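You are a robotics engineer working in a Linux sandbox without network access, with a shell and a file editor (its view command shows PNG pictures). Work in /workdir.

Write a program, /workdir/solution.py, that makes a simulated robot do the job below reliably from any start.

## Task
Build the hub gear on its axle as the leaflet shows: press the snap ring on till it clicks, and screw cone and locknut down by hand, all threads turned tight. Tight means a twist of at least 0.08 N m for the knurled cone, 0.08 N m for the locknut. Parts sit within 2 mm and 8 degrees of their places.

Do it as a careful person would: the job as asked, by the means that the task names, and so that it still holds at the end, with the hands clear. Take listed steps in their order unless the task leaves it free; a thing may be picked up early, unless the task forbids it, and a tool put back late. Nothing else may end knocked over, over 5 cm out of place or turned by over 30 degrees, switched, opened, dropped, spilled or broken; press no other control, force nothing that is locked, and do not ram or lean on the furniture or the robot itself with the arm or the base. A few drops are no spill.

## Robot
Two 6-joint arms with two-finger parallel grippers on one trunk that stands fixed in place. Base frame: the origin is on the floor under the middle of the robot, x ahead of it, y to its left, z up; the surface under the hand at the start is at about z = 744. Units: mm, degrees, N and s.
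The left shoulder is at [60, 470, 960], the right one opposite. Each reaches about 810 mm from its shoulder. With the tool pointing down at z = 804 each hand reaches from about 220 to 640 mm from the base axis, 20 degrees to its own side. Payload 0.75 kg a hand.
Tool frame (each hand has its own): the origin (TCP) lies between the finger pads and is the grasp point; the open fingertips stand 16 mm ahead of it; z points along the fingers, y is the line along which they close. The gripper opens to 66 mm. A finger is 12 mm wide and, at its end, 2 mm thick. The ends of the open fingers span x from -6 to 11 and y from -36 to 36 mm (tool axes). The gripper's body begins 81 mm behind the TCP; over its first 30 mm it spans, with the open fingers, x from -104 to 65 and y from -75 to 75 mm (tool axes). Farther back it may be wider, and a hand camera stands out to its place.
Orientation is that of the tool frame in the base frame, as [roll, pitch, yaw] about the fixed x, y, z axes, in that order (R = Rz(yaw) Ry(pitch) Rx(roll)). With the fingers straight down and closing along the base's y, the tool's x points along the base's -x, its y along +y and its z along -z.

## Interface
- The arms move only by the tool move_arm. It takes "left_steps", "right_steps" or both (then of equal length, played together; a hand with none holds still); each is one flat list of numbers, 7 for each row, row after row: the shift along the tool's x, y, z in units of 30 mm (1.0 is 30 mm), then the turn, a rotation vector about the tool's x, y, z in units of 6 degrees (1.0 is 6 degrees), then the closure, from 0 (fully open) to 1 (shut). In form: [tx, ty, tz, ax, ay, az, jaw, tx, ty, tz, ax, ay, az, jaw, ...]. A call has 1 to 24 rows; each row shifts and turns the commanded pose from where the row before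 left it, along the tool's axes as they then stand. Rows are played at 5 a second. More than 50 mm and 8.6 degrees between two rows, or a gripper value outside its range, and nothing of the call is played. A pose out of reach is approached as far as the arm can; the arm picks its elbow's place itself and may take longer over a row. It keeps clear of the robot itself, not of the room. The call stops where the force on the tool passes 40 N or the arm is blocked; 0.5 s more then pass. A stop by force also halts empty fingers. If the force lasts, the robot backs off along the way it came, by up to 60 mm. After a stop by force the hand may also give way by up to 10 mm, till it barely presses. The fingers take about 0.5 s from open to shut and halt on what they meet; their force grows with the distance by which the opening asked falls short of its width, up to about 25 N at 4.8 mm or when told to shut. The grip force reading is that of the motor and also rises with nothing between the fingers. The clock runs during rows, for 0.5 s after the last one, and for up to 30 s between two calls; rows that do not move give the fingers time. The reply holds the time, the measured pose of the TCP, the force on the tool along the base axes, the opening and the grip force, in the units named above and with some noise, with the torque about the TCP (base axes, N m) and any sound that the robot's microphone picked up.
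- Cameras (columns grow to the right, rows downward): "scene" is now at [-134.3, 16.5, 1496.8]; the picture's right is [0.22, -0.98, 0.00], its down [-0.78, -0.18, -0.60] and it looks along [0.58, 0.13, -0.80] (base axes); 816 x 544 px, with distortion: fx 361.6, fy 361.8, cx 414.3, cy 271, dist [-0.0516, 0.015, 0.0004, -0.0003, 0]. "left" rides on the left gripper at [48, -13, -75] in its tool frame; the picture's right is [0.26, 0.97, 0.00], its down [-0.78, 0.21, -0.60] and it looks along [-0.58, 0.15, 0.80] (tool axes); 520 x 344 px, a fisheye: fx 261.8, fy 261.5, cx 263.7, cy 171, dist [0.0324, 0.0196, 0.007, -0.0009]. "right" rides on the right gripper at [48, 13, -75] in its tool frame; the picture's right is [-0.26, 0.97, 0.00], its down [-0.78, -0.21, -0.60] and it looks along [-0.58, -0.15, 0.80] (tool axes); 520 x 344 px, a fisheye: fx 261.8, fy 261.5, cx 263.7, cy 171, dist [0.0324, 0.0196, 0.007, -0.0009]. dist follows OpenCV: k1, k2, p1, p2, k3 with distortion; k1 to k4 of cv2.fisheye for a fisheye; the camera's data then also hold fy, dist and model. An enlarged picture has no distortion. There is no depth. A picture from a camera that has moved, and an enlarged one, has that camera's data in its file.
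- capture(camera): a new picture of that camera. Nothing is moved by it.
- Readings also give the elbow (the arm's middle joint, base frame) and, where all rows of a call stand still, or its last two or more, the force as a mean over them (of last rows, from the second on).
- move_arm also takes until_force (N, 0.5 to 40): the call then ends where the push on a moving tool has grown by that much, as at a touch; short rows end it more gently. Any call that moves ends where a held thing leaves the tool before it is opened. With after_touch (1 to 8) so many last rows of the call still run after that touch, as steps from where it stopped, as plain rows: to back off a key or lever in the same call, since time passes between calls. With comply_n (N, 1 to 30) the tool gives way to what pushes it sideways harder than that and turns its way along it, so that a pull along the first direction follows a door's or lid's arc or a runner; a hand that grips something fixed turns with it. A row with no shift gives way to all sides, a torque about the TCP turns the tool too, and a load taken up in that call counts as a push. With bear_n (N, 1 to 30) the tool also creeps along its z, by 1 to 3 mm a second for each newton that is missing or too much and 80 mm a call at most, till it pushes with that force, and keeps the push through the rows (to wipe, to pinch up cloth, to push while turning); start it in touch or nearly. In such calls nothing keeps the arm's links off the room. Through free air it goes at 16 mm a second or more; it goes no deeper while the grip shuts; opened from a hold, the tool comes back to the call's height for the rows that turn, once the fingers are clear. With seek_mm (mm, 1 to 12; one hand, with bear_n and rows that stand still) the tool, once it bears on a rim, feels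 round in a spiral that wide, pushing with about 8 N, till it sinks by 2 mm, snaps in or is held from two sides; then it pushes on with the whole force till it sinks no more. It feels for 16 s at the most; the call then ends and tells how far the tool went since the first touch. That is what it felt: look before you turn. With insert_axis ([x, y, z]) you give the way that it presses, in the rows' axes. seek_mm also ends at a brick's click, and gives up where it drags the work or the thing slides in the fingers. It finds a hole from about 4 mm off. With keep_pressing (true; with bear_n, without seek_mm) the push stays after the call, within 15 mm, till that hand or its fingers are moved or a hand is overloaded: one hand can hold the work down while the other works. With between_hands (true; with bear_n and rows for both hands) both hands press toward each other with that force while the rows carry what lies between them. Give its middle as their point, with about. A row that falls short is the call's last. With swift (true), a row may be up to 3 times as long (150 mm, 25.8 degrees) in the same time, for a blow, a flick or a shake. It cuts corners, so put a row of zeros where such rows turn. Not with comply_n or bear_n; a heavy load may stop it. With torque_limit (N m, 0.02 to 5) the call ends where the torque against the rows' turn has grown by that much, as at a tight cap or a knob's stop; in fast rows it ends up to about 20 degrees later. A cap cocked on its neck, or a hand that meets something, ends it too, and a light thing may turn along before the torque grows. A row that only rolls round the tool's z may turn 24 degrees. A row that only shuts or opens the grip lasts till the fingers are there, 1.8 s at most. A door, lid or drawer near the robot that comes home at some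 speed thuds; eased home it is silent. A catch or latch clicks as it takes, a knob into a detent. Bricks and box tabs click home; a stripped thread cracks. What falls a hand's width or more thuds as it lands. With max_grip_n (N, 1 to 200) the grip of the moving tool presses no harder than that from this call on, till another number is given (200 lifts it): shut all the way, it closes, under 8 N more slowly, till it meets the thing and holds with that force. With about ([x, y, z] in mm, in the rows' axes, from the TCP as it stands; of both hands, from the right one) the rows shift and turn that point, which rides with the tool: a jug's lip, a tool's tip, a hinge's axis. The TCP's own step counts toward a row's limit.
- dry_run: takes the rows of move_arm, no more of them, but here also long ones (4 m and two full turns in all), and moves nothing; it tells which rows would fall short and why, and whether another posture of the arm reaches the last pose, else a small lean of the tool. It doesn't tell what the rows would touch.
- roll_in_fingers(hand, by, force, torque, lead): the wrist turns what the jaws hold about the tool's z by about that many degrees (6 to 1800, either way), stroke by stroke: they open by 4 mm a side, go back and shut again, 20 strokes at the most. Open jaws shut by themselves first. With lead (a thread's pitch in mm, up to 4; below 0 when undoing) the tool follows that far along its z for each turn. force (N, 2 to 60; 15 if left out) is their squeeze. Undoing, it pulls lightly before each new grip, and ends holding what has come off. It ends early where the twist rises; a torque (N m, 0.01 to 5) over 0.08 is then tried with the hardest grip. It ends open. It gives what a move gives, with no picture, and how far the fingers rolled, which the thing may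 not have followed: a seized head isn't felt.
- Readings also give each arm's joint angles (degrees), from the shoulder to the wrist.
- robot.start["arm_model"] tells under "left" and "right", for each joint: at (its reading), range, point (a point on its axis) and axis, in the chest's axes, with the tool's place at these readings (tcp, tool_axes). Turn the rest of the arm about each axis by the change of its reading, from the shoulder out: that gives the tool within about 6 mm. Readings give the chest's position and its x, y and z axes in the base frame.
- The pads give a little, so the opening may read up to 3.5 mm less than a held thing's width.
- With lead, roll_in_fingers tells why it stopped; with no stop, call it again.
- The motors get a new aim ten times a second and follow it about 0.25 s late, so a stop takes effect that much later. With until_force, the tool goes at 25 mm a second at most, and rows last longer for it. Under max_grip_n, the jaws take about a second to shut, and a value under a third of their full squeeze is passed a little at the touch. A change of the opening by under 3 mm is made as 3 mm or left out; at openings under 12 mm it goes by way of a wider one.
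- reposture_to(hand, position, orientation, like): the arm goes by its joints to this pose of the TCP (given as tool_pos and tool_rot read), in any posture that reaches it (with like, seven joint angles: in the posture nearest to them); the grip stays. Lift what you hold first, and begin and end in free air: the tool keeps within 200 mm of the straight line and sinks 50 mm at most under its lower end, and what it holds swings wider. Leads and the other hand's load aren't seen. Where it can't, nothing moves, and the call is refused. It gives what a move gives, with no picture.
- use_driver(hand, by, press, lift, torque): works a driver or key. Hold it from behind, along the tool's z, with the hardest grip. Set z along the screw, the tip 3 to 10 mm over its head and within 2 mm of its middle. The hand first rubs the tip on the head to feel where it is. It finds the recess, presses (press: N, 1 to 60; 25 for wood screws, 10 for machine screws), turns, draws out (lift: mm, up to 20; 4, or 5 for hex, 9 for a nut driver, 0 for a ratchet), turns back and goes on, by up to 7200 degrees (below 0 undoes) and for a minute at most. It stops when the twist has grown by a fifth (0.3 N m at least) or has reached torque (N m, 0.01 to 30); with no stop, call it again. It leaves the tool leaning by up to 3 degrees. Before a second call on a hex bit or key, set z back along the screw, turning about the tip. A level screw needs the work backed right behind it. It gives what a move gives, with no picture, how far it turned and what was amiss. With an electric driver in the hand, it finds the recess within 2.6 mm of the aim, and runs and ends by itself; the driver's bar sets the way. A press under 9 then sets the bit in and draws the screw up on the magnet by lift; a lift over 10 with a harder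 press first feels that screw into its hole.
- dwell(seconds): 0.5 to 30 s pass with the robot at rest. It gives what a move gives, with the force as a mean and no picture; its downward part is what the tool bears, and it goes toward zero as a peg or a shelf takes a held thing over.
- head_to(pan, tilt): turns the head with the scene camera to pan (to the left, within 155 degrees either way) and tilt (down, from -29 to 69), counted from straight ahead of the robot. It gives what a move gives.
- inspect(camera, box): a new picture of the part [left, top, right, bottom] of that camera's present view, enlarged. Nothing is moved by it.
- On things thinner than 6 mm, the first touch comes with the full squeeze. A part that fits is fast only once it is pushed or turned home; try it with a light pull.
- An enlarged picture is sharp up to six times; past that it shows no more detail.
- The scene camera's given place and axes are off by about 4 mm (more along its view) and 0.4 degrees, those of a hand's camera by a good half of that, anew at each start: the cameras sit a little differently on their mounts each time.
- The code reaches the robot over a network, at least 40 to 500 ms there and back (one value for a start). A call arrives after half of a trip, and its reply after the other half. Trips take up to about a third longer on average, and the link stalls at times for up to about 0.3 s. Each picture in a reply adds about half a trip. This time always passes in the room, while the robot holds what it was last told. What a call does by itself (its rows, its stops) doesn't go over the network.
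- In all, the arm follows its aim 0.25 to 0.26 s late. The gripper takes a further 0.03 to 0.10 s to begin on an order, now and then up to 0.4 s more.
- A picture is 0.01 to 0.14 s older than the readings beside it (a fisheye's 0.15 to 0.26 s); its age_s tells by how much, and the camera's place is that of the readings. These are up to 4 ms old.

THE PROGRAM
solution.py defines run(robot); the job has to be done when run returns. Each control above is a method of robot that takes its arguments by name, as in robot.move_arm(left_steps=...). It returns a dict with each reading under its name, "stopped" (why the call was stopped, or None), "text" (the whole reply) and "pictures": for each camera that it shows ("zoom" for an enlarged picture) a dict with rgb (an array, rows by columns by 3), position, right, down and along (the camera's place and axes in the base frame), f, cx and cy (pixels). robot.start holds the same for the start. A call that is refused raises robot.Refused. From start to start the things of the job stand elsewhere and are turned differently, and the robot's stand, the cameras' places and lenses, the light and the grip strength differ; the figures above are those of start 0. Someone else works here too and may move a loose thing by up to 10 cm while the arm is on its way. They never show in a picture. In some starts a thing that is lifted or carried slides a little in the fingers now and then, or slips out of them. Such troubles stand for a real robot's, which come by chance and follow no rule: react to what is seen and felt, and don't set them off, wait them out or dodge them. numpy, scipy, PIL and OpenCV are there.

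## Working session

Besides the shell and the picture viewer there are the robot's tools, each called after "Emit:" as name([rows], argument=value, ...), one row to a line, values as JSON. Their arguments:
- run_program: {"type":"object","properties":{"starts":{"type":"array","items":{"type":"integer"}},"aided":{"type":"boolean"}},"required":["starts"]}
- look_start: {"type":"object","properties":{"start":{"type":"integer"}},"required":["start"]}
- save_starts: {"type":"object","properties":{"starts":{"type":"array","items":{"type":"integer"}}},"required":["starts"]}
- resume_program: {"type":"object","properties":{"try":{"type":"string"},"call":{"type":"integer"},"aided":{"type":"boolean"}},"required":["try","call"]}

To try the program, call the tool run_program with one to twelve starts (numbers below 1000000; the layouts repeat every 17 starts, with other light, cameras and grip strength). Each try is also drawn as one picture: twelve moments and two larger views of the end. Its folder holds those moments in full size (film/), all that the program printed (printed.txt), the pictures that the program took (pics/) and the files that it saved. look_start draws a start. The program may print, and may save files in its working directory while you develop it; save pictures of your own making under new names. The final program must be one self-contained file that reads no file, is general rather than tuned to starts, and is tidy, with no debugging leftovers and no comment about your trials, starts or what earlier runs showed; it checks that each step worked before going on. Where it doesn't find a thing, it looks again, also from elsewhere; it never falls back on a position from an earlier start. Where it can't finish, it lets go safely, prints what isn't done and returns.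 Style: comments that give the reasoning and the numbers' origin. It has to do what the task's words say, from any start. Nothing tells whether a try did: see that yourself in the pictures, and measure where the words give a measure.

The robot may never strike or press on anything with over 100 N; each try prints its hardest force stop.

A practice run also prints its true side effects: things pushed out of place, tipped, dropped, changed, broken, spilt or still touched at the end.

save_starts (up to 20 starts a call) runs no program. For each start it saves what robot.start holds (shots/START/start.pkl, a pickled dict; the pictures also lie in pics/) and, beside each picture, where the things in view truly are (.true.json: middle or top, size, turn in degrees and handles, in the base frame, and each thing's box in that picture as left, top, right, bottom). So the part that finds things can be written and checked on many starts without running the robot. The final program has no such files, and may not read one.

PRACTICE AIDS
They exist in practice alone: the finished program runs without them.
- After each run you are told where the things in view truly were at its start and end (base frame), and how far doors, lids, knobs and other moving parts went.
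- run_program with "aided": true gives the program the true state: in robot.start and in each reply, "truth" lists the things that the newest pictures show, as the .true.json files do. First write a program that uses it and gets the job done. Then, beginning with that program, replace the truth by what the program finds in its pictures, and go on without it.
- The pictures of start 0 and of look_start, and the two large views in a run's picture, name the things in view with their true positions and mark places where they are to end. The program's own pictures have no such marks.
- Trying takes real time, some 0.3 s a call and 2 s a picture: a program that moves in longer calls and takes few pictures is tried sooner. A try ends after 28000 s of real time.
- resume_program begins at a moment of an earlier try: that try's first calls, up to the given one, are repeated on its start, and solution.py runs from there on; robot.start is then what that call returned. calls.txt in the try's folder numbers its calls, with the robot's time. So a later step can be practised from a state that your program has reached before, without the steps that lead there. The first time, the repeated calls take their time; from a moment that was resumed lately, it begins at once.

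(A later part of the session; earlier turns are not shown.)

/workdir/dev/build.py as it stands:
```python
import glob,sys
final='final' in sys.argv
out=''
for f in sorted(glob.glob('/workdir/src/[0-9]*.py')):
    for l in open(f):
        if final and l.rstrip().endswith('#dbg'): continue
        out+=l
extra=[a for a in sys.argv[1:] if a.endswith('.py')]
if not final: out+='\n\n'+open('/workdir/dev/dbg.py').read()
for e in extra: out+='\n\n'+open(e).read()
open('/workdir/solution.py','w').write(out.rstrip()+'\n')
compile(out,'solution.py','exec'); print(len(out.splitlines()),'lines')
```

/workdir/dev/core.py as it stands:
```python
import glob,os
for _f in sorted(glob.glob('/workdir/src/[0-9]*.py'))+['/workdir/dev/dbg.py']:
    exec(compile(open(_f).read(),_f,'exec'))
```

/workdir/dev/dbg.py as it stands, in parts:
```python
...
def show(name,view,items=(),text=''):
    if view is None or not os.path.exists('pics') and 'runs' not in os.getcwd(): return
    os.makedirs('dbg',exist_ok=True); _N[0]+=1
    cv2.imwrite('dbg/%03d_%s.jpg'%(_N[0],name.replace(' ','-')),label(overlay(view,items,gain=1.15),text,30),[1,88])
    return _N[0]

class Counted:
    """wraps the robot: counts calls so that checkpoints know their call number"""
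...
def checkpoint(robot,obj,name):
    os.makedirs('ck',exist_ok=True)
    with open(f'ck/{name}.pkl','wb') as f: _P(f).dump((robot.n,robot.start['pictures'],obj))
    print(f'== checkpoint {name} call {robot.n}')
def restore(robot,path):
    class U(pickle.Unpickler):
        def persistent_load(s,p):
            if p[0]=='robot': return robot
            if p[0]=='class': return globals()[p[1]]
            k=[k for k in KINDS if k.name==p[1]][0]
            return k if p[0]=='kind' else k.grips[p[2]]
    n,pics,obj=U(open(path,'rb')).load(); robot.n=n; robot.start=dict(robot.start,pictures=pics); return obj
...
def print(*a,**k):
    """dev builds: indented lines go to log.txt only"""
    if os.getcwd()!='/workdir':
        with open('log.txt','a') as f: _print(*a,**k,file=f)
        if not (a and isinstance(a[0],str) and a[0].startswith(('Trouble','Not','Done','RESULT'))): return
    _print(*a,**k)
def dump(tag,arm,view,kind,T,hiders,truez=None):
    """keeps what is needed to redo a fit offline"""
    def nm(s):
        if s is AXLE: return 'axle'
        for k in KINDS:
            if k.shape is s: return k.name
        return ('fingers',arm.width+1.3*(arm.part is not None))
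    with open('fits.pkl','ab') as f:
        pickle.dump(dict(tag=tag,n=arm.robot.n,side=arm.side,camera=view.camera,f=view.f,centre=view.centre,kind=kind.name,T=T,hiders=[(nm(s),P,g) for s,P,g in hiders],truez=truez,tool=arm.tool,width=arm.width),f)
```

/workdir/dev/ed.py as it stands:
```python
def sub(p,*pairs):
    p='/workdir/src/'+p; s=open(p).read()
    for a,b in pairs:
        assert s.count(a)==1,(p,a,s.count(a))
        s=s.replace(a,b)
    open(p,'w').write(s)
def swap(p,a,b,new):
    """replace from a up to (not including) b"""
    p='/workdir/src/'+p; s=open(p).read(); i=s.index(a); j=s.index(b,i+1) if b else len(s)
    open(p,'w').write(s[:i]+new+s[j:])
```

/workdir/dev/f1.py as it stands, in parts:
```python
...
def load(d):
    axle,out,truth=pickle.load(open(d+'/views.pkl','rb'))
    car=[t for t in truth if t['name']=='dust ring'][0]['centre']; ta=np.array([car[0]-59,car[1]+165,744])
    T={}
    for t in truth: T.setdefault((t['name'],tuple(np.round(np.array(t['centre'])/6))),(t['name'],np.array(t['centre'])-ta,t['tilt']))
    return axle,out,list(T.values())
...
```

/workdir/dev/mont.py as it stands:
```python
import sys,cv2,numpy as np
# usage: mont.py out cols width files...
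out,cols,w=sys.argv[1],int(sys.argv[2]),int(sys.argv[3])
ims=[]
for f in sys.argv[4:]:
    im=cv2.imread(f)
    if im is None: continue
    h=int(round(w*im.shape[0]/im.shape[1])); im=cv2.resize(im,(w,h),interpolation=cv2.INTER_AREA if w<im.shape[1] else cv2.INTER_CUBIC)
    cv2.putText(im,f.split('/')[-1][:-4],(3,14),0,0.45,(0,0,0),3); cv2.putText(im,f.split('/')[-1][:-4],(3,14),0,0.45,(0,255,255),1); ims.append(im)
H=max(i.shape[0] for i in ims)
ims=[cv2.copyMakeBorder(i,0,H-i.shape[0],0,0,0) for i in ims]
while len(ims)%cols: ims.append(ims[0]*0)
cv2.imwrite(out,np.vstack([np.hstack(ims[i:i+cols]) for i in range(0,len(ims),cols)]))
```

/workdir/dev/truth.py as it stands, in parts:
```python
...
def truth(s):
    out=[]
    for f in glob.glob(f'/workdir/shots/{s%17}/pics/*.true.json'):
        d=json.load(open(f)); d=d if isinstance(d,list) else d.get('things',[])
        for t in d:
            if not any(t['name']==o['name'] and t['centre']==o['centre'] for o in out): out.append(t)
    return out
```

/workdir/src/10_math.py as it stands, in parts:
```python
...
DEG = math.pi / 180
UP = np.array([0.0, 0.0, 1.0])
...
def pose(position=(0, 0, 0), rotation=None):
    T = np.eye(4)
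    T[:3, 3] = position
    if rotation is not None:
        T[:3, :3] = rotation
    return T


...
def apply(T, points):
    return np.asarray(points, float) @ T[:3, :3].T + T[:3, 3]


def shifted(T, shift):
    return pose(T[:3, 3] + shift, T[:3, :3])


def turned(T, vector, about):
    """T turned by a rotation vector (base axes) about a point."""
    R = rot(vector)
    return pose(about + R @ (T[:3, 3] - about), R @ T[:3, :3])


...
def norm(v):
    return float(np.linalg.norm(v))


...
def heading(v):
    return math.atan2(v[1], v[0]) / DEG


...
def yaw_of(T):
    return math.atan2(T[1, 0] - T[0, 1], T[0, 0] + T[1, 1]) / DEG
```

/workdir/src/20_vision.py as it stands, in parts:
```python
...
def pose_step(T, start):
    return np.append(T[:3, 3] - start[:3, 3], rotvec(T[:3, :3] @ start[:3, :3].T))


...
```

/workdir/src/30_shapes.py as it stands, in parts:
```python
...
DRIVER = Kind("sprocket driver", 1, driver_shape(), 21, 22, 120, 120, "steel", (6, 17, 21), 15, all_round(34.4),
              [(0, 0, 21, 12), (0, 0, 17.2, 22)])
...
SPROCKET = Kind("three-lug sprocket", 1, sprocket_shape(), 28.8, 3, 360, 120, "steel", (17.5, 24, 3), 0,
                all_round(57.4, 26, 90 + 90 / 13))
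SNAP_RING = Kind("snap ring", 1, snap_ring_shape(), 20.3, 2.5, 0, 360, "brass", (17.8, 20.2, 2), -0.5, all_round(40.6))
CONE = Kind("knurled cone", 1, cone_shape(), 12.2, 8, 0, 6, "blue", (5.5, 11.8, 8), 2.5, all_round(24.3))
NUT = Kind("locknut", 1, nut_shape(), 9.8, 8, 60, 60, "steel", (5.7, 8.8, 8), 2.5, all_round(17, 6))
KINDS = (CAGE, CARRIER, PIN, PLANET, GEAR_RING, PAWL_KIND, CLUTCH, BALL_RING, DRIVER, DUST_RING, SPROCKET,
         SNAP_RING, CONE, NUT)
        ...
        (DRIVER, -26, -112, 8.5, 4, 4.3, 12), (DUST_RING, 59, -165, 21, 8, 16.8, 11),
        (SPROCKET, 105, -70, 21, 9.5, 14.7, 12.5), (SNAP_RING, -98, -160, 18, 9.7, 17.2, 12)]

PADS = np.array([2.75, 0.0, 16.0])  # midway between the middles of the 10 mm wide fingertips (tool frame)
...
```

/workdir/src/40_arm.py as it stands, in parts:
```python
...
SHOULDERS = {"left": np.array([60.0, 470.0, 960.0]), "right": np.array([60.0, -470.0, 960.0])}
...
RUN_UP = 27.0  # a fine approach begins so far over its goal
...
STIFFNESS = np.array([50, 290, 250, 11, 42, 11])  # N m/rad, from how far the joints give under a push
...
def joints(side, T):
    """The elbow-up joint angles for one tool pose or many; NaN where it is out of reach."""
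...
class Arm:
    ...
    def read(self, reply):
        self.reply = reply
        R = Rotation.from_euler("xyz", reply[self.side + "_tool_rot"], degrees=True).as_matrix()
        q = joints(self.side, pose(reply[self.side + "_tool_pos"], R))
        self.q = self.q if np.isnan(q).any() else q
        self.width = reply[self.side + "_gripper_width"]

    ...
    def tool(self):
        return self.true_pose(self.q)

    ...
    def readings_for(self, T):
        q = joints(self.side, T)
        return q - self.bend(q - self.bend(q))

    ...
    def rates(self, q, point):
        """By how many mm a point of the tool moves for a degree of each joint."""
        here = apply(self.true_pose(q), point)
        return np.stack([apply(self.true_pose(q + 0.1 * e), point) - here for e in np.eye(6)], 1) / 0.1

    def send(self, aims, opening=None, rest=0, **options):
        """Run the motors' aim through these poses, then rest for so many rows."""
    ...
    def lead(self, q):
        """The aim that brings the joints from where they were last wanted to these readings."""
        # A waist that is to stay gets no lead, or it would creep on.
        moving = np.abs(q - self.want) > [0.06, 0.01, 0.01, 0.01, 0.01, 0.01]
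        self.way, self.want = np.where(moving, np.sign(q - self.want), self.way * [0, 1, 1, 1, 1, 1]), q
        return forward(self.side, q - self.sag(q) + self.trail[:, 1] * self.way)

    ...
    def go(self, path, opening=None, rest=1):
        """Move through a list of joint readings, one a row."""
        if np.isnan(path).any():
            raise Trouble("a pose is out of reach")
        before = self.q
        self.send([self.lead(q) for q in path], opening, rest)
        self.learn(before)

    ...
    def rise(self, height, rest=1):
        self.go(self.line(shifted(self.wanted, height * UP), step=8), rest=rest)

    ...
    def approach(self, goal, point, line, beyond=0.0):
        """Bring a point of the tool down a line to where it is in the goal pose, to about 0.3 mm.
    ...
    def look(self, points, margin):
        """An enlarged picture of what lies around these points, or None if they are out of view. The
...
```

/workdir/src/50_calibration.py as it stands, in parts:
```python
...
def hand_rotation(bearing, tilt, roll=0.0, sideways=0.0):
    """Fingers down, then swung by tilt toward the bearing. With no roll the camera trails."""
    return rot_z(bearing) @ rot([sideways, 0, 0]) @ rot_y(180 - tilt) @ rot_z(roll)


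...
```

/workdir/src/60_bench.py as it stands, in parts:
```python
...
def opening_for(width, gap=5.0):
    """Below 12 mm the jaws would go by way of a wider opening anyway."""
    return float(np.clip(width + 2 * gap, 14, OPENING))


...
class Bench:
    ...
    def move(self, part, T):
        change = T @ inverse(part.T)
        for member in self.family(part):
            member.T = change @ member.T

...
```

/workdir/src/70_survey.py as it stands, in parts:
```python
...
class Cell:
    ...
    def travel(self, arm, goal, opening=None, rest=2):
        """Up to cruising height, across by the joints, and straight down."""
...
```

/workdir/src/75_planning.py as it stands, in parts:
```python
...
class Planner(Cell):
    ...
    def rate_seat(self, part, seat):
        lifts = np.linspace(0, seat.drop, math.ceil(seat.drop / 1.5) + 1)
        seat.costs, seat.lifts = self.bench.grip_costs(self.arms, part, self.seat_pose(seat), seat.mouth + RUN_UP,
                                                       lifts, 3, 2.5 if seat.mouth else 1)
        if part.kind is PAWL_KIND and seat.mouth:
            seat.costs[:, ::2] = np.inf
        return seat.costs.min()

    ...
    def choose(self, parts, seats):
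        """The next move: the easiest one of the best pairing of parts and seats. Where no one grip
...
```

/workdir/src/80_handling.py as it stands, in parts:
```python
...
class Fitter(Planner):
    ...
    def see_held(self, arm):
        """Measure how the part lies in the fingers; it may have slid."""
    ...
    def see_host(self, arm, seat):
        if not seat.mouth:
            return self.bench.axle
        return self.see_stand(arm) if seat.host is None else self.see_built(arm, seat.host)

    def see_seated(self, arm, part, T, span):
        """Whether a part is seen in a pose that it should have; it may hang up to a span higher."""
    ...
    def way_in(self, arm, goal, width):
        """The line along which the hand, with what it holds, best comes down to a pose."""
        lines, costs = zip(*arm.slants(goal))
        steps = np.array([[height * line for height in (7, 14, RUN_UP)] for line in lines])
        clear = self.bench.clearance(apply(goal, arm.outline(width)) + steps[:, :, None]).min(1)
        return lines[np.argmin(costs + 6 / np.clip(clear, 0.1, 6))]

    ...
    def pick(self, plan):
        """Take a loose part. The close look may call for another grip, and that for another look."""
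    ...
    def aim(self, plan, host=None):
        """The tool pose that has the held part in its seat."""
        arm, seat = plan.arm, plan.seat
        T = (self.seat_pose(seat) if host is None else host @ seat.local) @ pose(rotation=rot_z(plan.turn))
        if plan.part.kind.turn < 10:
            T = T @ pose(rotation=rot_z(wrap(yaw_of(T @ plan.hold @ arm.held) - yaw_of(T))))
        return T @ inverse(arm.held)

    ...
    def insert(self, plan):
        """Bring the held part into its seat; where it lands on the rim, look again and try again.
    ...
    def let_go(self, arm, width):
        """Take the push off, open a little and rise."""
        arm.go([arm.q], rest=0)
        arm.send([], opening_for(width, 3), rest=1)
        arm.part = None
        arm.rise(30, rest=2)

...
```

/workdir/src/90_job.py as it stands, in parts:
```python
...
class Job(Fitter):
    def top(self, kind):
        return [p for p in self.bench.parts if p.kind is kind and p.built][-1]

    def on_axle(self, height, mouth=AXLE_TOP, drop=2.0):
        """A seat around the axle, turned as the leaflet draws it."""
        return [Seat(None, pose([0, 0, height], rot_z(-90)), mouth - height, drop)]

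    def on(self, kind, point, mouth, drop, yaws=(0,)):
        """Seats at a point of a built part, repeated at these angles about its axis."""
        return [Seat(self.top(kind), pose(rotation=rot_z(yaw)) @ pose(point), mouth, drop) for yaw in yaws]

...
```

```bash
cd /workdir; sed -i "s/pickle.dump(dict(tag=tag,n=arm.robot.n,/pickle.dump(dict(tag=tag,png=cv2.imencode('.png',view.rgb.astype(np.uint8))[1],/" dev/dbg.py
cat > dev/x40.py <<'E'
def shove(arm,q,point,force,rest=2):
    give=arm.rates(q,point).T@force/1000/DEG**2/STIFFNESS
    arm.send([arm.lead(q+give)],rest=rest)
def extra(arm):
    return {k:v for k,v in arm.reply.items() if not k.startswith(('left','right','chest','head','text','pictures','time')) and v}
def lift_driver(job):
    d=job.top(DRIVER); d.seat.local[2,3]+=1; job.bench.move(d,shifted(d.T,UP))
def run(robot):
    robot=Counted(robot); job=restore(robot,'/workdir/runs/035_start26/ck/17.pkl'); lift_driver(job)
    try:
        part=[p for p in job.bench.parts if p.kind is SNAP_RING][0]
        seat,=job.on(DRIVER,[0,0,18],4,3)
        job.rate_seat(part,seat)
        plan=job.pick(job.choose([part],[seat]))
        arm=plan.arm
        job.travel(arm,shifted(job.aim(plan),(seat.mouth+RUN_UP)*UP))
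        job.plan=plan
        checkpoint(robot,job,'a')
        job.see_held(arm); host=job.see_host(arm,seat)
        goal,point=job.aim(plan,host),arm.held[:3,3]
        entry=shifted(goal,(seat.mouth)*UP)
        arm.approach(entry,point,job.way_in(arm,entry,arm.width),0.0)
        q=arm.q
        print(0,apply(arm.tool,point)-apply(goal,point),arm.reply[arm.side+'_ft_force'],arm.width,extra(arm))
        for f in (2,4,7,10,13,16,19,22,25):
            shove(arm,q,point,-f*UP)
            print(f,apply(arm.tool,point)-apply(goal,point),arm.reply[arm.side+'_ft_force'],arm.width,extra(arm))
            if f in (4,13,25):
                try: job.see_held(arm)
                except Trouble as t: print(t)
        part.T=arm.tool@arm.held
        job.let_go(arm,plan.grip[1])
        job.see_seated(arm,part,host@seat.local,6)
        checkpoint(robot,job,'b')
    except Trouble as t: print('Trouble',t)
E
python3 dev/build.py dev/x40.py
```

```text
1988 lines
```

Emit:
resume_program(try="035_start26", call=821)

```text
start 26: the program ran to its end; ended at 1129 s after 42 calls; force stops 0; side effects: none; picture: runs/038_start26/film.png
truly, at the start (base frame, mm): ball cage middle [385.0, 38.0, 753.0], turned -90.0 degrees; ball cage middle [385.0, -25.0, 753.0], turned -90.0 degrees; planet carrier middle [460.0, -12.0, 753.0], turned -90.0 degrees; planet pin middle [413.0, -161.0, 754.0], turned 153.0 degrees; planet gear middle [333.0, -64.0, 749.0], turned -104.0 degrees; planet pin middle [438.0, -180.0, 754.0], turned -46.0 degrees; planet gear middle [333.0, -152.0, 751.0], turned -98.0 degrees; planet pin middle [446.0, 41.0, 754.0], turned 59.0 degrees; planet gear middle [322.0, -198.0, 753.0], turned -90.0 degrees; gear ring middle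 [545.0, -27.0, 755.0], turned 96.0 degrees; pawl middle [332.0, -282.0, 750.0], turned -100.0 degrees; pawl middle [524.0, -210.0, 750.0], turned 126.0 degrees; bronze clutch middle [385.0, -88.0, 754.0], turned -90.0 degrees; ball ring middle [580.0, -109.0, 753.0], turned -1.0 degrees; sprocket driver middle [447.0, -250.0, 756.0], turned -93.0 degrees; dust ring middle [542.0, -295.0, 753.0], turned -90.0 degrees
truly, at the end (base frame, mm): planet carrier middle [482.0, -130.0, 784.0], turned -106.0 degrees; gear ring middle [482.0, -130.0, 800.0], turned 89.0 degrees; ball ring middle [482.0, -130.0, 815.0], turned 5.0 degrees; sprocket driver middle [482.0, -130.0, 831.0], turned 148.0 degrees; dust ring middle [482.0, -130.0, 833.0], turned 11.0 degrees; three-lug sprocket middle [482.0, -130.0, 836.0], turned -91.0 degrees; snap ring middle [482.0, -130.0, 841.0], turned 179.0 degrees; knurled cone middle [377.0, -137.0, 751.0], turned -66.0 degrees; locknut middle [368.0, -234.0, 748.0], turned -76.0 degrees; leaflet middle [767.0, -150.0, 873.0], turned -93.0 degrees; fifteen-tooth cog middle [408.0, -402.0, 761.0], turned -90.0 degrees; twenty-one-tooth cog middle [520.0, -414.0, 761.0], turned -90.0 degrees; cassette spacer middle [324.0, -393.0, 755.0], turned -90.0 degrees; cassette spacer middle [324.0, -462.0, 755.0], turned -90.0 degrees; fourteen-tooth cog middle [412.0, -497.0, 761.0], turned -90.0 degrees; nineteen-tooth cog middle [585.0, -510.0, 761.0], turned -90.0 degrees
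```

```bash
cd /workdir; cat runs/038_start26/log.txt; d=runs/038_start26/dbg; python3 dev/mont.py /tmp/m.png 4 400 $d/*
```

```text
  choose snap ring direct 6.1 pick 3.0 seat 2.9
    loose snap ring score 0.94 lean 0 [0.33 0.01 1.13] [ 384.7  -290.04  755.95]
  pick snap ring right cost 6.1 b 6 tilt -4 turn 0 lift 3.0
    approach [1.3 1.2 0.4] [-0.4 -0.1  0.5] [-0.  -0.  -0.1] [ 0.4 -0.8 -0.9] elbow 111 [0.22 0.14 1.  ]
    shut: short -0.9 width 40.0 of 40.6 [-0.63  0.1  -1.83  0.08  0.07 -0.18]
    held snap ring score 0.81 w 40.0 [ 0.07 -0.22  0.86 -2.18 -0.8  -0.33]
== checkpoint a call 834
    held snap ring score 0.86 w 40.0 [-0.1  -0.08 -0.09 -0.96 -1.59  0.06]
    built sprocket driver score 0.77 [-0.6  -0.72 -0.26 -0.49  0.37 -2.33]
    approach [ 0.2  0.6 -0.5] [ 0.6  1.1 -0.6] [ 0.1 -0.6  0.7] [ 0.9 -0.5  0.4] elbow 61 [-0.03  0.14  1.  ]
0 [1.   0.19 4.39] [0.9, 0.4, 1.5] 40.0 {}
2 [ 1.52 -0.56  3.96] [-4.4, -1.8, 4.2] 40.0 {}
4 [ 2.06 -0.48  3.75] [1.1, 0.3, 6.1] 40.0 {}
    held snap ring score 0.84 w 40.0 [ 0.47 -0.03 -1.17  1.81  1.49  0.29]
7 [ 2.17 -0.47  3.19] [1.5, 0.2, 10.5] 40.0 {}
10 [ 1.24 -0.44  3.05] [-0.3, 1.6, 12.1] 40.0 {}
13 [ 1.19 -0.45  2.87] [0.8, 2.4, 15.9] 40.0 {}
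    held snap ring score 0.84 w 40.0 [-0.04 -0.05  0.    1.39 -0.37  0.18]
16 [ 1.11 -0.54  2.71] [-1.5, 1.4, 16.0] 40.0 {}
19 [ 1.22 -0.68  2.59] [0.2, 2.7, 20.2] 40.0 {}
22 [ 1.14 -0.67  2.44] [-0.1, 3.5, 22.7] 40.0 {}
25 [ 1.26 -0.73  2.29] [-1.8, 2.1, 25.0] 40.0 {}
    held snap ring score 0.82 w 40.0 [-0.01 -0.    0.    0.11  0.42  0.19]
    check snap ring score 0.91 [ 0.02 -0.08  2.86  1.32 -1.    0.03]
== checkpoint b call 863
```

View /tmp/m.png

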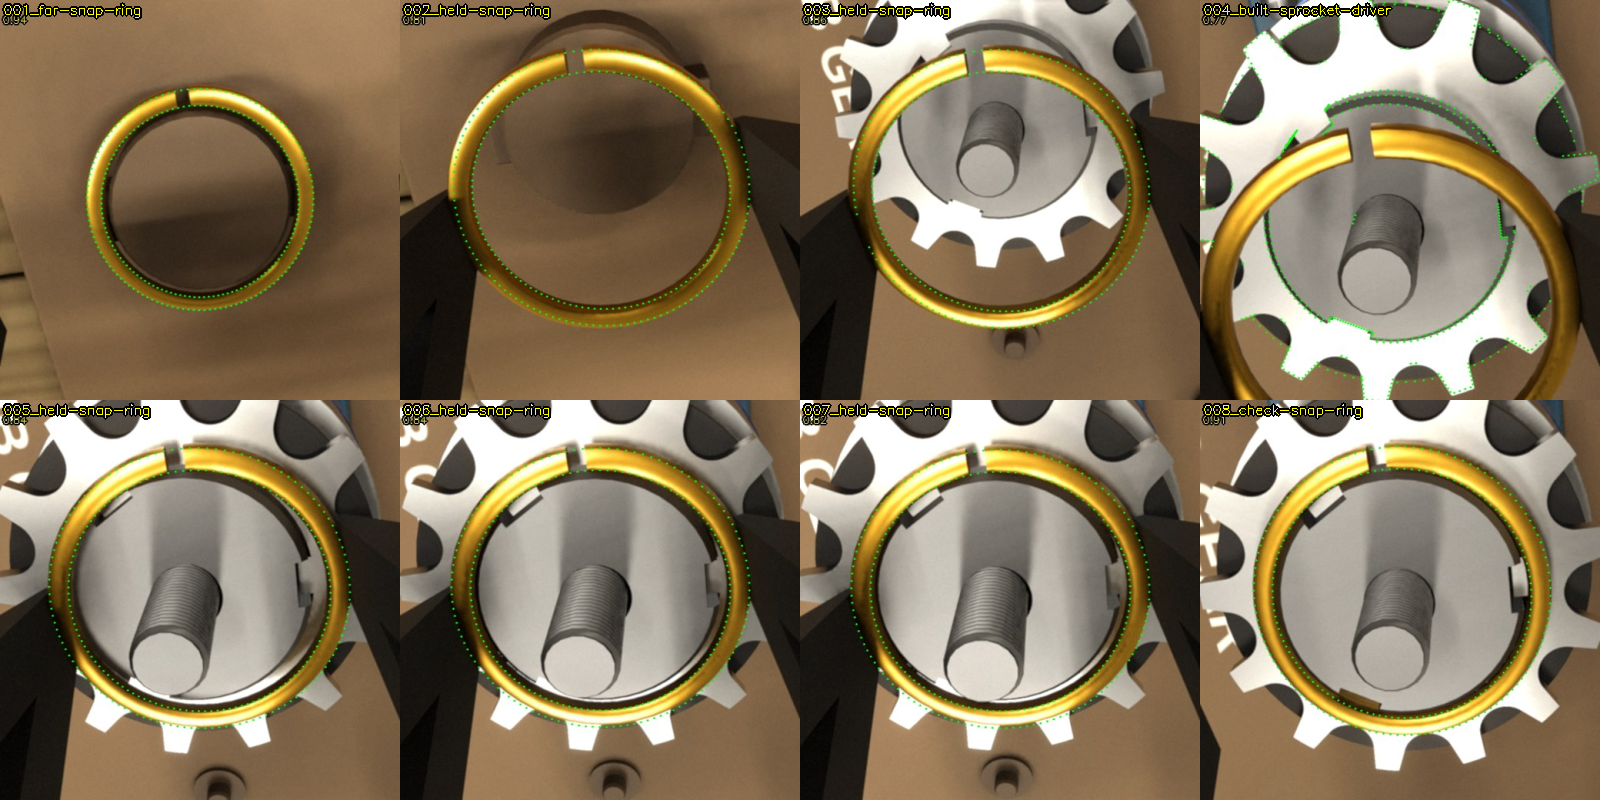

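```bash
cd /workdir; cat > dev/x41.py <<'E'
def shove(arm,q,point,force,rest=2):
    give=arm.rates(q,point).T@force/1000/DEG**2/STIFFNESS
    arm.send([arm.lead(q+give)],rest=rest)
def extra(arm):
    return {k:v for k,v in arm.reply.items() if not k.startswith(('left','right','chest','head','text','pictures','time')) and v}
def run(robot):
    robot=Counted(robot); job=restore(robot,'/workdir/runs/038_start26/ck/b.pkl')
    try:
        plan=job.plan; arm=plan.arm; part=plan.part; seat=plan.seat
        host=job.see_host(arm,seat)
        T=host@seat.local
        R=hand_rotation(yaw_of(T)+plan.grip[0],0)
        goal=pose(T[:3,3]+2.5*UP-R@PADS,R)
        print(pose_step(goal,arm.tool))
        arm.opening=37
        entry=shifted(goal,3*UP)
        arm.approach(entry,PADS,job.way_in(arm,entry,37),0.0)
        q=arm.q
        print(0,apply(arm.tool,PADS)-apply(goal,PADS),arm.reply[arm.side+'_ft_force'],arm.width,extra(arm))
        for f in (2,4,7,10,13,16,19,22,25,28,31,34):
            shove(arm,q,PADS,-f*UP)
            print(f,apply(arm.tool,PADS)-apply(goal,PADS),arm.reply[arm.side+'_ft_force'],arm.width,extra(arm))
            if f in (4,) or extra(arm): show('press',arm.look(T[:3,3],28))
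            if extra(arm): print(arm.reply['text'][-300:]); break
        arm.go([arm.q]); arm.rise(30,2)
        job.see_seated(arm,part,T,6)
        checkpoint(robot,job,'c')
    except Trouble as t: print('Trouble',t)
E
python3 dev/build.py dev/x41.py
```

```text
1981 lines
```

Emit:
resume_program(try="038_start26", call=863)

```text
start 26: the program ran to its end; ended at 1158 s after 27 calls; force stops 0; side effects: none; picture: runs/039_start26/film.png
truly, at the start (base frame, mm): ball cage middle [385.0, 38.0, 753.0], turned -90.0 degrees; ball cage middle [385.0, -25.0, 753.0], turned -90.0 degrees; planet carrier middle [460.0, -12.0, 753.0], turned -90.0 degrees; planet pin middle [413.0, -161.0, 754.0], turned 153.0 degrees; planet gear middle [333.0, -64.0, 749.0], turned -104.0 degrees; planet pin middle [438.0, -180.0, 754.0], turned -46.0 degrees; planet gear middle [333.0, -152.0, 751.0], turned -98.0 degrees; planet pin middle [446.0, 41.0, 754.0], turned 59.0 degrees; planet gear middle [322.0, -198.0, 753.0], turned -90.0 degrees; gear ring middle [545.0, -27.0, 755.0], turned 96.0 degrees; pawl middle [332.0, -282.0, 750.0], turned -100.0 degrees; pawl middle [524.0, -210.0, 750.0], turned 126.0 degrees; bronze clutch middle [385.0, -88.0, 754.0], turned -90.0 degrees; ball ring middle [580.0, -109.0, 753.0], turned -1.0 degrees; sprocket driver middle [447.0, -250.0, 756.0], turned -93.0 degrees; dust ring middle [542.0, -295.0, 753.0], turned -90.0 degrees
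truly, at the end (base frame, mm): planet carrier middle [482.0, -130.0, 784.0], turned -106.0 degrees; gear ring middle [482.0, -130.0, 800.0], turned 90.0 degrees; ball ring middle [482.0, -130.0, 815.0], turned 5.0 degrees; sprocket driver middle [482.0, -130.0, 831.0], turned 149.0 degrees; dust ring middle [482.0, -130.0, 833.0], turned 11.0 degrees; three-lug sprocket middle [482.0, -130.0, 836.0], turned -91.0 degrees; snap ring middle [482.0, -130.0, 840.0], turned 180.0 degrees; knurled cone middle [377.0, -137.0, 751.0], turned -66.0 degrees; locknut middle [368.0, -234.0, 748.0], turned -76.0 degrees; leaflet middle [767.0, -150.0, 873.0], turned -93.0 degrees; fifteen-tooth cog middle [408.0, -402.0, 761.0], turned -90.0 degrees; twenty-one-tooth cog middle [520.0, -414.0, 761.0], turned -90.0 degrees; cassette spacer middle [324.0, -393.0, 755.0], turned -90.0 degrees; cassette spacer middle [324.0, -462.0, 755.0], turned -90.0 degrees; fourteen-tooth cog middle [412.0, -497.0, 761.0], turned -90.0 degrees; nineteen-tooth cog middle [585.0, -510.0, 761.0], turned -90.0 degrees
```

```bash
cd /workdir; cat runs/039_start26/log.txt; d=runs/039_start26/dbg; python3 dev/mont.py /tmp/m.png 4 400 $d/*
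```

```text
    built sprocket driver score 0.78 [-0.2   0.15  1.38  0.06 -0.28 -0.67]
[ -2.06   0.23 -26.63  -3.93  -2.06   0.33]
    approach [ 2.6  0.5 -0.7] [ 0.  -0.  -1.8] [-0.1 -0.4  1.3] [-0.6 -0.3  0.6] elbow 61 [-0.04  0.14  1.  ]
0 [-0.22 -0.61  3.57] [0.3, 0.3, 2.4] 36.6 {}
2 [ 0.23 -0.62  1.28] [1.5, 1.3, 3.5] 36.6 {}
4 [ 0.35 -0.66  1.26] [0.1, 0.5, 5.9] 36.6 {}
7 [ 0.22 -0.78  1.15] [1.8, 1.3, 8.6] 37.0 {}
10 [ 0.09 -0.87  1.06] [-1.4, -0.6, 10.9] 37.0 {}
13 [ 0.22 -0.98  0.95] [2.1, 2.2, 13.9] 37.0 {}
16 [ 0.22 -1.08  0.85] [0.9, 1.3, 16.2] 37.0 {}
19 [-0.01 -1.17  0.76] [-1.6, -1.7, 17.6] 37.0 {}
22 [ 0.43 -0.88 -0.54] [3.9, 2.2, 20.3] 37.0 {'heard': 'snap'}
25 [ 0.53 -0.78 -0.54] [4.6, 3.0, 22.8] 37.0 {}
28 [ 0.42 -0.98 -0.54] [-1.4, -0.1, 23.4] 37.0 {}
31 [ 0.42 -0.98 -0.64] [3.9, 3.7, 28.2] 37.0 {}
34 [ 0.43 -0.98 -0.74] [1.3, 0.6, 30.7] 37.0 {}
    check snap ring score 0.96 [-0.19 -0.67  0.12 -0.79  0.3  -0.01]
== checkpoint c call 890
```

View /tmp/m.png

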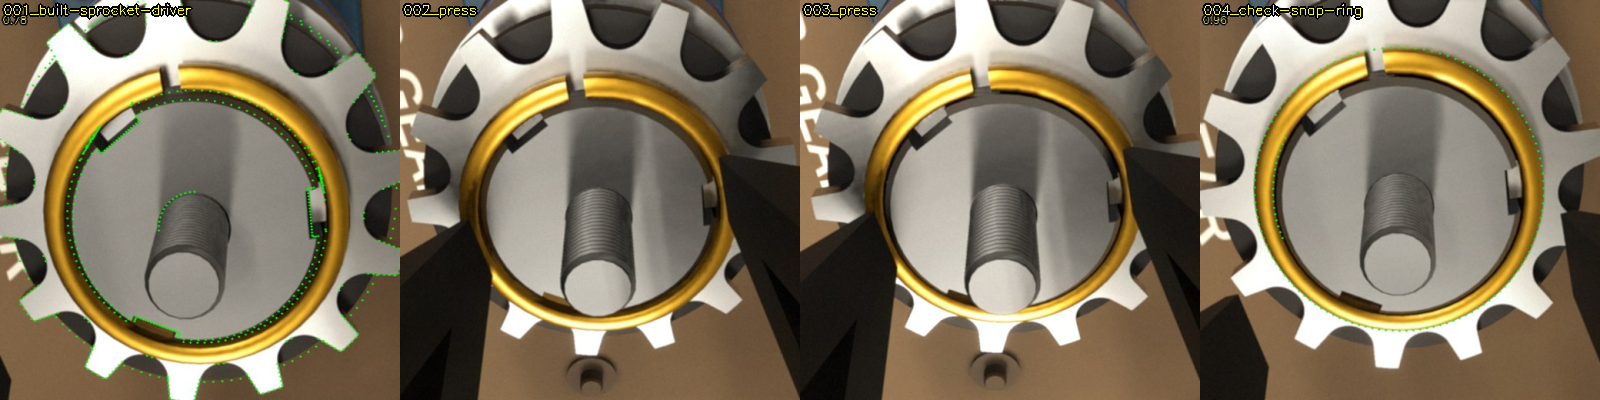

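```bash
cd /workdir
ls shots/0 shots/0/pics; python3 - <<'E'
import json,glob,numpy as np,sys
sys.path.insert(0,'dev')
exec(open('dev/core.py').read())
for s in range(17):
    f=glob.glob(f'shots/{s}/**/*scene*.true.json',recursive=True)
    d=json.load(open(f[0])); d=d if isinstance(d,list) else d[list(d)[0]]
    if s==0: print(d[0])
    c=[t for t in d if 'carrier' in str(t.get('name',t))][0]
    m=np.array(c.get('middle'))+[23,-118,0]
    dist={k:norm((m-v)[:2]) for k,v in SHOULDERS.items()}; side=min(dist,key=dist.get)
    b=heading(m-SHOULDERS[side])
    out=[]
    for t in (0,6,12,18,24):
        R=hand_rotation(b,t); q=joints(side,pose(np.array([m[0],m[1],744+120])-R@PADS,R)); out.append(np.round(q[2]))
    print(s,m[:2],side,round(dist[side]),out)
E
```

```text
shots/0:
pics
start.pkl

shots/0/pics:
000_left.json
000_left.png
000_left.true.json
000_right.json
000_right.png
000_right.true.json
000_scene.json
000_scene.png
000_scene.true.jsonTraceback (most recent call last):
  File "<stdin>", line 7, in <module>
TypeError: 'float' object is not subscriptable
```

```bash
cd /workdir; cat dev/truth.py | head -30; head -c 600 shots/0/pics/000_scene.true.json
```

```text
import re,json,glob,numpy as np
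def truth(s):
    out=[]
    for f in glob.glob(f'/workdir/shots/{s%17}/pics/*.true.json'):
        d=json.load(open(f)); d=d if isinstance(d,list) else d.get('things',[])
        for t in d:
            if not any(t['name']==o['name'] and t['centre']==o['centre'] for o in out): out.append(t)
    return out
{"time_s": 0.0, "things": [{"name": "ball cage", "centre": [253.0, 239.0, 747.0], "size": [31.0, 31.0, 6.0], "yaw": -91.0, "tilt": 0, "foot_top_z": [744.0, 750.0], "box": [353, 308, 366, 320]}, {"name": "ball cage", "centre": [238.0, 179.0, 747.0], "size": [31.0, 31.0, 6.0], "yaw": -112.0, "tilt": 0, "foot_top_z": [744.0, 750.0], "box": [375, 318, 389, 331]}, {"name": "planet carrier", "centre": [360.0, 188.0, 753.0], "size": [58.0, 58.0, 10.0], "yaw": -90.0, "tilt": 0, "foot_top_z": [748.0, 758.0], "box": [380, 270, 403, 291]}, {"name": "planet pin", "centre": [277.0, -48.0, 754.0], "size": [
```

```bash
cd /workdir; python3 - <<'E'
import json,glob,numpy as np,sys,collections
sys.path.insert(0,'dev')
exec(open('dev/core.py').read())
from truth import truth
Z=collections.defaultdict(list)
for s in range(17):
    d=truth(s)
    for t in d: Z[t['name']].append((tuple(t['foot_top_z']),tuple(t['size'])))
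    c=[t for t in d if 'carrier' in t['name']][0]
    m=np.array(c['centre'])+[23,-118,0]
    dist={k:norm((m-v)[:2]) for k,v in SHOULDERS.items()}; side=min(dist,key=dist.get)
    b=heading(m-SHOULDERS[side])
    out=[]
    for t in (0,6,12,18,24):
        R=hand_rotation(b,t); q=joints(side,pose(np.array([m[0],m[1],744+120])-R@PADS,R)); out.append(float(np.round(q[2])))
    print(s,m[:2],side,round(dist[side]),out)
for k in KINDS: print(k.name,collections.Counter(Z[k.name]).most_common(2))
E
```

```text
0 [383.  70.] left 514 [69.0, 77.0, 85.0, 91.0, 98.0]
1 [433. -30.] right 577 [36.0, 51.0, 62.0, 71.0, 79.0]
2 [483. -80.] right 575 [37.0, 52.0, 63.0, 72.0, 80.0]
3 [ 533. -130.] right 583 [30.0, 48.0, 60.0, 69.0, 77.0]
4 [383. -30.] right 546 [55.0, 65.0, 74.0, 82.0, 89.0]
5 [483. -81.] right 575 [38.0, 52.0, 63.0, 72.0, 80.0]
6 [433.  70.] left 547 [55.0, 65.0, 74.0, 82.0, 89.0]
7 [483. -30.] right 610 [nan, 23.0, 45.0, 57.0, 67.0]
8 [ 433. -130.] right 505 [72.0, 80.0, 87.0, 94.0, 100.0]
9 [ 483. -130.] right 543 [57.0, 67.0, 75.0, 83.0, 90.0]
10 [ 433. -130.] right 505 [72.0, 80.0, 87.0, 94.0, 100.0]
11 [483. -80.] right 575 [37.0, 52.0, 63.0, 72.0, 80.0]
12 [ 483. -130.] right 543 [57.0, 67.0, 75.0, 83.0, 90.0]
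13 [383. -30.] right 546 [55.0, 65.0, 74.0, 82.0, 89.0]
14 [433.  70.] left 547 [55.0, 65.0, 74.0, 82.0, 89.0]
15 [433. -30.] right 577 [36.0, 51.0, 62.0, 71.0, 79.0]
16 [433. -30.] right 577 [36.0, 51.0, 62.0, 71.0, 79.0]
ball cage [(((750.0, 756.0), (31.0, 31.0, 6.0)), 28), (((744.0, 750.0), (31.0, 31.0, 6.0)), 3)]
planet carrier [(((748.0, 758.0), (58.0, 58.0, 10.0)), 17)]
planet pin [(((744.0, 764.0), (6.0, 6.0, 20.0)), 31)]
planet gear [(((744.0, 754.0), (16.0, 16.0, 10.0)), 40), (((748.0, 758.0), (16.0, 16.0, 10.0)), 7)]
gear ring [(((744.0, 766.0), (57.0, 58.0, 22.0)), 17)]
pawl [(((744.0, 757.0), (15.0, 7.0, 13.0)), 31)]
bronze clutch [(((744.0, 756.0), (22.0, 22.0, 12.0)), 11), (((748.0, 760.0), (22.0, 22.0, 12.0)), 3)]
ball ring [(((744.0, 762.0), (58.0, 58.0, 18.0)), 17)]
sprocket driver [(((744.0, 766.0), (41.0, 42.0, 22.0)), 16), (((741.0, 771.0), (41.0, 42.0, 22.0)), 1)]
dust ring [(((752.0, 755.0), (54.0, 54.0, 3.0)), 17)]
three-lug sprocket [(((754.0, 757.0), (57.0, 57.0, 3.0)), 12)]
snap ring [(((754.0, 757.0), (41.0, 41.0, 3.0)), 8)]
knurled cone [(((744.0, 753.0), (24.0, 24.0, 9.0)), 3)]
locknut []
```

```bash
cd /workdir; python3 - <<'E'
exec(open('/workdir/dev/ed.py').read())
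sub('30_shapes.py',("(5.5, 11.8, 8), 2.5,","(5.5, 11.8, 8), 3.5,"),("(5.7, 8.8, 8), 2.5,","(5.7, 8.8, 8), 3.5,"),
("(SPROCKET, 105, -70, 21, 9.5, 14.7, 12.5), (SNAP_RING, -98, -160, 18, 9.7, 17.2, 12)","(SPROCKET, 105, -70, 21, 10, 14.7, 13), (SNAP_RING, -98, -160, 18, 10, 17.2, 12.5)"))
E
cat > dev/x42.py <<'E'
def shove(arm,q,point,force,rest=2):
    give=arm.rates(q,point).T@force/1000/DEG**2/STIFFNESS
    arm.send([arm.lead(q+give)],rest=rest)
def extra(arm):
    return {k:v for k,v in arm.reply.items() if not k.startswith(('left','right','chest','head','text','pictures','time')) and v}
def swing(arm,start,axis,angle,drop,push,point,**o):
    qs=[arm.readings_for(shifted(turned(start,angle*s*UP,axis),-drop*s*UP)) for s in np.linspace(0,1,int(abs(angle)/8)+2)[1:]]
    arm.send([arm.lead(q+arm.rates(q,point).T@(-push*UP)/1000/DEG**2/STIFFNESS) for q in qs],rest=2,**o)
    return shifted(turned(start,angle*UP,axis),-drop*UP)
def run(robot):
    robot=Counted(robot); job=restore(robot,'/workdir/runs/039_start26/ck/c.pkl')
    try:
        job.plan.part.seat=job.plan.seat
        part=[p for p in job.bench.parts if p.kind is CONE][0]
        seat,=job.on_axle(114,116,0)
        job.rate_seat(part,seat)
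        plan=job.pick(job.choose([part],[seat]))
        arm=plan.arm
        job.travel(arm,shifted(job.aim(plan),(seat.mouth+RUN_UP)*UP))
        job.plan=plan
        checkpoint(robot,job,'a')
        job.see_held(arm); host=job.see_host(arm,seat)
        goal,point=job.aim(plan,host),arm.held[:3,3]
        entry=shifted(goal,(seat.mouth)*UP)
        arm.approach(entry,point,job.way_in(arm,entry,arm.width),0.0)
        q=arm.q
        def rep(s): print(s,apply(arm.tool,point)-host[:3,3],arm.reply[arm.side+'_ft_force'],arm.reply[arm.side+'_torque'],arm.width,round(arm.q[5],1),round(arm.want[5]-arm.q[5],2),extra(arm))
        rep(0)
        for f in (2,4,6):
            shove(arm,q,point,-f*UP); rep(f)
        job.see_held(arm); show('on',arm.look(apply(host,[0,0,116]),20))
        axis=apply(arm.tool,point); T=arm.tool
        sign=1 if arm.q[5]<0 else -1
        # clockwise from above = wrist roll rising
        for k in range(10):
            if arm.q[5]>130: break
            T=swing(arm,T,axis,-30,30/360,3,point); rep(f'cw {k}')
        for k in range(4):
            arm.send([],opening_for(24.3,4),rest=1); rep('open')
            arm.part=None; part.T=pose(apply(arm.tool,point)); 
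            T=swing(arm,T,axis,280,0,0,point); rep('back')
            job.see_seated(arm,part,pose(apply(host,[0,0,112-k])),5); print(part.T[:3,3]-host[:3,3])
            arm.send([],0,rest=1); rep('shut')
            for j in range(2):
                T=swing(arm,T,axis,-140,140/360,3,point); rep(f'cw')
        job.T=T; job.axis=axis; job.host=host
        checkpoint(robot,job,'b')
    except Trouble as t: print('Trouble',t)
E
python3 dev/build.py dev/x42.py
```

```text
2001 lines
```

Emit:
resume_program(try="039_start26", call=890)

```text
start 26: the program ran to its end; ended at 1297 s after 67 calls; force stops 0; side effects: gear cone is still touched; picture: runs/040_start26/film.png
truly, at the start (base frame, mm): ball cage middle [385.0, 38.0, 753.0], turned -90.0 degrees; ball cage middle [385.0, -25.0, 753.0], turned -90.0 degrees; planet carrier middle [460.0, -12.0, 753.0], turned -90.0 degrees; planet pin middle [413.0, -161.0, 754.0], turned 153.0 degrees; planet gear middle [333.0, -64.0, 749.0], turned -104.0 degrees; planet pin middle [438.0, -180.0, 754.0], turned -46.0 degrees; planet gear middle [333.0, -152.0, 751.0], turned -98.0 degrees; planet pin middle [446.0, 41.0, 754.0], turned 59.0 degrees; planet gear middle [322.0, -198.0, 753.0], turned -90.0 degrees; gear ring middle [545.0, -27.0, 755.0], turned 96.0 degrees; pawl middle [332.0, -282.0, 750.0], turned -100.0 degrees; pawl middle [524.0, -210.0, 750.0], turned 126.0 degrees; bronze clutch middle [385.0, -88.0, 754.0], turned -90.0 degrees; ball ring middle [580.0, -109.0, 753.0], turned -1.0 degrees; sprocket driver middle [447.0, -250.0, 756.0], turned -93.0 degrees; dust ring middle [542.0, -295.0, 753.0], turned -90.0 degrees
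truly, at the end (base frame, mm): planet carrier middle [482.0, -130.0, 784.0], turned -106.0 degrees; gear ring middle [482.0, -130.0, 800.0], turned 90.0 degrees; ball ring middle [482.0, -130.0, 815.0], turned 5.0 degrees; sprocket driver middle [482.0, -130.0, 831.0], turned 149.0 degrees; dust ring middle [482.0, -130.0, 833.0], turned 11.0 degrees; three-lug sprocket middle [482.0, -130.0, 836.0], turned -91.0 degrees; snap ring middle [482.0, -130.0, 840.0], turned 180.0 degrees; knurled cone middle [482.0, -130.0, 851.0], turned -88.0 degrees; locknut middle [368.0, -234.0, 748.0], turned -76.0 degrees; leaflet middle [767.0, -150.0, 873.0], turned -93.0 degrees; fifteen-tooth cog middle [408.0, -402.0, 761.0], turned -90.0 degrees; twenty-one-tooth cog middle [520.0, -414.0, 761.0], turned -90.0 degrees; cassette spacer middle [324.0, -393.0, 755.0], turned -90.0 degrees; cassette spacer middle [324.0, -462.0, 755.0], turned -90.0 degrees; fourteen-tooth cog middle [412.0, -497.0, 761.0], turned -90.0 degrees; nineteen-tooth cog middle [585.0, -510.0, 761.0], turned -90.0 degrees
```

```bash
cd /workdir; cat runs/040_start26/log.txt; d=runs/040_start26/dbg; python3 dev/mont.py /tmp/m.png 5 320 $d/*
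```

```text
  choose knurled cone direct 2.0 pick 0.9 seat 1.0
    loose knurled cone score 0.79 lean 13 [-0.02  0.71  0.89] [ 376.51 -137.39  748.56]
  pick knurled cone right cost 1.9 b 114 tilt 8 turn 12 lift 0.0
    approach [ 0.7  0.4 -0.3] [-0.  -0.4  0.8] [0.3 0.5 0.7] [-0.3 -0.3 -0.1] elbow 91 [0.11 0.14 1.  ]
    shut: short -0.1 width 22.6 of 24.3 [-0.07 -0.61 -0.47  0.16 -0.16 -0.33]
    held knurled cone score 0.77 w 22.6 [-0.17 -0.52  0.1   1.25 -0.3  -2.58]
== checkpoint a call 905
    held knurled cone score 0.77 w 22.6 [ 0.02  0.01 -0.04  0.   -0.02 -0.  ]
    stand share 0.76 n 106 [-0.14  0.05  0.85 -0.03  0.09 -0.11]
    approach [ 0.2  0.3 -0.3] [ 0.3 -0.1  0.7] [0.7 0.7 0.5] [ 0.  -0.5 -0.4] elbow 68 [-0.05  0.14  1.  ]
0 [  0.5   -0.32 115.56] [0.8, -0.2, 1.3] [-0.05, 0.04, -0.04] 22.6 6.8 0.0 {}
2 [ -0.11  -0.21 112.27] [-2.1, -1.4, 1.6] [0.08, -0.12, -0.03] 22.6 6.8 0.01 {}
4 [ -0.14  -0.22 111.78] [0.6, -0.7, 1.8] [0.05, -0.11, -0.03] 22.6 6.8 0.01 {}
6 [  0.06  -0.36 110.48] [2.3, 2.7, 1.8] [0.09, 0.04, -0.04] 22.6 6.7 0.07 {}
    held knurled cone score 0.73 w 22.6 [-0.02  0.04  0.05 -0.09 -0.04  0.02]
cw 0 [ -0.09  -0.63 107.13] [-1.5, -1.8, -0.9] [0.04, -0.03, 0.03] 22.6 39.5 0.07 {}
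cw 1 [ -0.17  -0.9  106.92] [-3.7, -3.5, -0.3] [0.11, -0.06, 0.04] 22.6 71.3 0.16 {}
cw 2 [ -0.53  -1.23 105.42] [-4.3, -4.3, -0.1] [0.08, -0.03, 0.07] 22.6 101.7 0.07 {}
cw 3 [ -0.95  -0.72 105.16] [-5.3, -4.5, -0.7] [-0.02, -0.05, 0.07] 22.6 130.9 -0.03 {}
open [ -1.29  -1.05 105.36] [-5.6, -4.3, 1.0] [0.07, -0.03, 0.04] 32.6 131.1 -0.22 {}
back [  0.16  -0.67 109.41] [-3.3, -5.0, -0.4] [0.0, 0.0, -0.03] 32.6 -152.9 -0.25 {}
    check knurled cone score 0.33 [ 0.36  0.13 -3.83 -0.48  1.63 -0.01]
[  0.17   0.06 112.  ]
shut [  0.47   0.88 111.03] [-7.2, -6.1, 1.2] [0.11, -0.11, -0.06] 8.9 -153.0 -0.1 {}
cw [ -0.19  -0.57 110.5 ] [4.1, 3.9, 1.2] [-0.08, 0.04, 0.35] 8.9 -15.6 0.52 {}
cw [ -0.16  -2.02 110.4 ] [-8.5, -7.9, 5.3] [-0.06, 0.0, 0.2] 8.9 130.6 0.34 {}
open [  5.2   -1.72 110.53] [3.3, 2.3, 7.7] [-0.03, 0.15, 0.09] 31.8 131.1 -0.18 {}
back [  1.08   0.14 108.76] [-2.7, -1.0, 0.9] [0.01, 0.06, -0.04] 31.8 -152.8 -0.34 {}
    check knurled cone score 0.37 [ 0.08  0.67 -4.38  0.81  0.43  0.02]
[  0.17   0.06 111.  ]
shut [  1.01   1.18 108.66] [-3.5, -2.8, -0.3] [0.03, 0.04, -0.03] 22.6 -153.0 -0.13 {}
cw [ -0.72  -1.26 107.66] [3.6, 3.3, -1.6] [0.12, -0.01, 0.04] 22.6 -15.4 0.29 {}
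cw [ -0.65   0.96 107.24] [-7.6, -6.0, 3.7] [-0.04, -0.03, 0.06] 22.6 130.7 0.22 {}
open [ -1.23   0.98 104.87] [-4.4, -2.5, 0.7] [-0.06, 0.02, 0.03] 32.6 130.7 0.25 {}
back [  0.81  -1.13 108.43] [-4.6, -3.8, -0.1] [0.02, 0.01, -0.07] 32.6 -153.1 0.0 {}
    check knurled cone score 0.35 [ 0.4   0.65 -3.89  0.29  0.12  0.01]
[  0.17   0.06 110.  ]
shut [  0.93   0.88 110.23] [-4.8, -4.1, 1.2] [0.15, -0.01, -0.05] 8.9 -153.1 -0.03 {}
cw [ -1.19  -1.86 109.74] [2.9, 1.2, 2.9] [-0.06, 0.14, 0.27] 8.9 -16.0 0.87 {}
cw [ -0.35  -0.92 109.61] [-8.1, -7.1, 5.3] [-0.06, 0.03, 0.26] 8.9 130.3 0.65 {}
open [  6.55  -2.22 109.73] [3.3, 2.3, 7.0] [-0.03, 0.12, 0.03] 31.8 131.2 -0.25 {}
back [  1.87  -1.06 107.26] [-6.3, -5.8, -0.7] [0.05, -0.07, -0.05] 31.8 -152.9 -0.21 {}
    check knurled cone score 0.38 [ 0.5   0.65 -2.79  0.91 -0.35 -0.  ]
[  0.17   0.06 109.  ]
shut [  1.53   1.05 106.96] [0.5, -0.1, 2.1] [0.03, 0.07, -0.06] 22.6 -153.0 -0.13 {}
cw [ -1.11  -1.2  106.38] [2.2, 2.0, -0.2] [0.04, 0.08, 0.08] 22.6 -15.2 0.05 {}
cw [ -0.71   1.59 105.95] [-5.4, -5.3, 2.8] [-0.01, -0.17, 0.06] 22.6 131.0 -0.02 {}
== checkpoint b call 957
```

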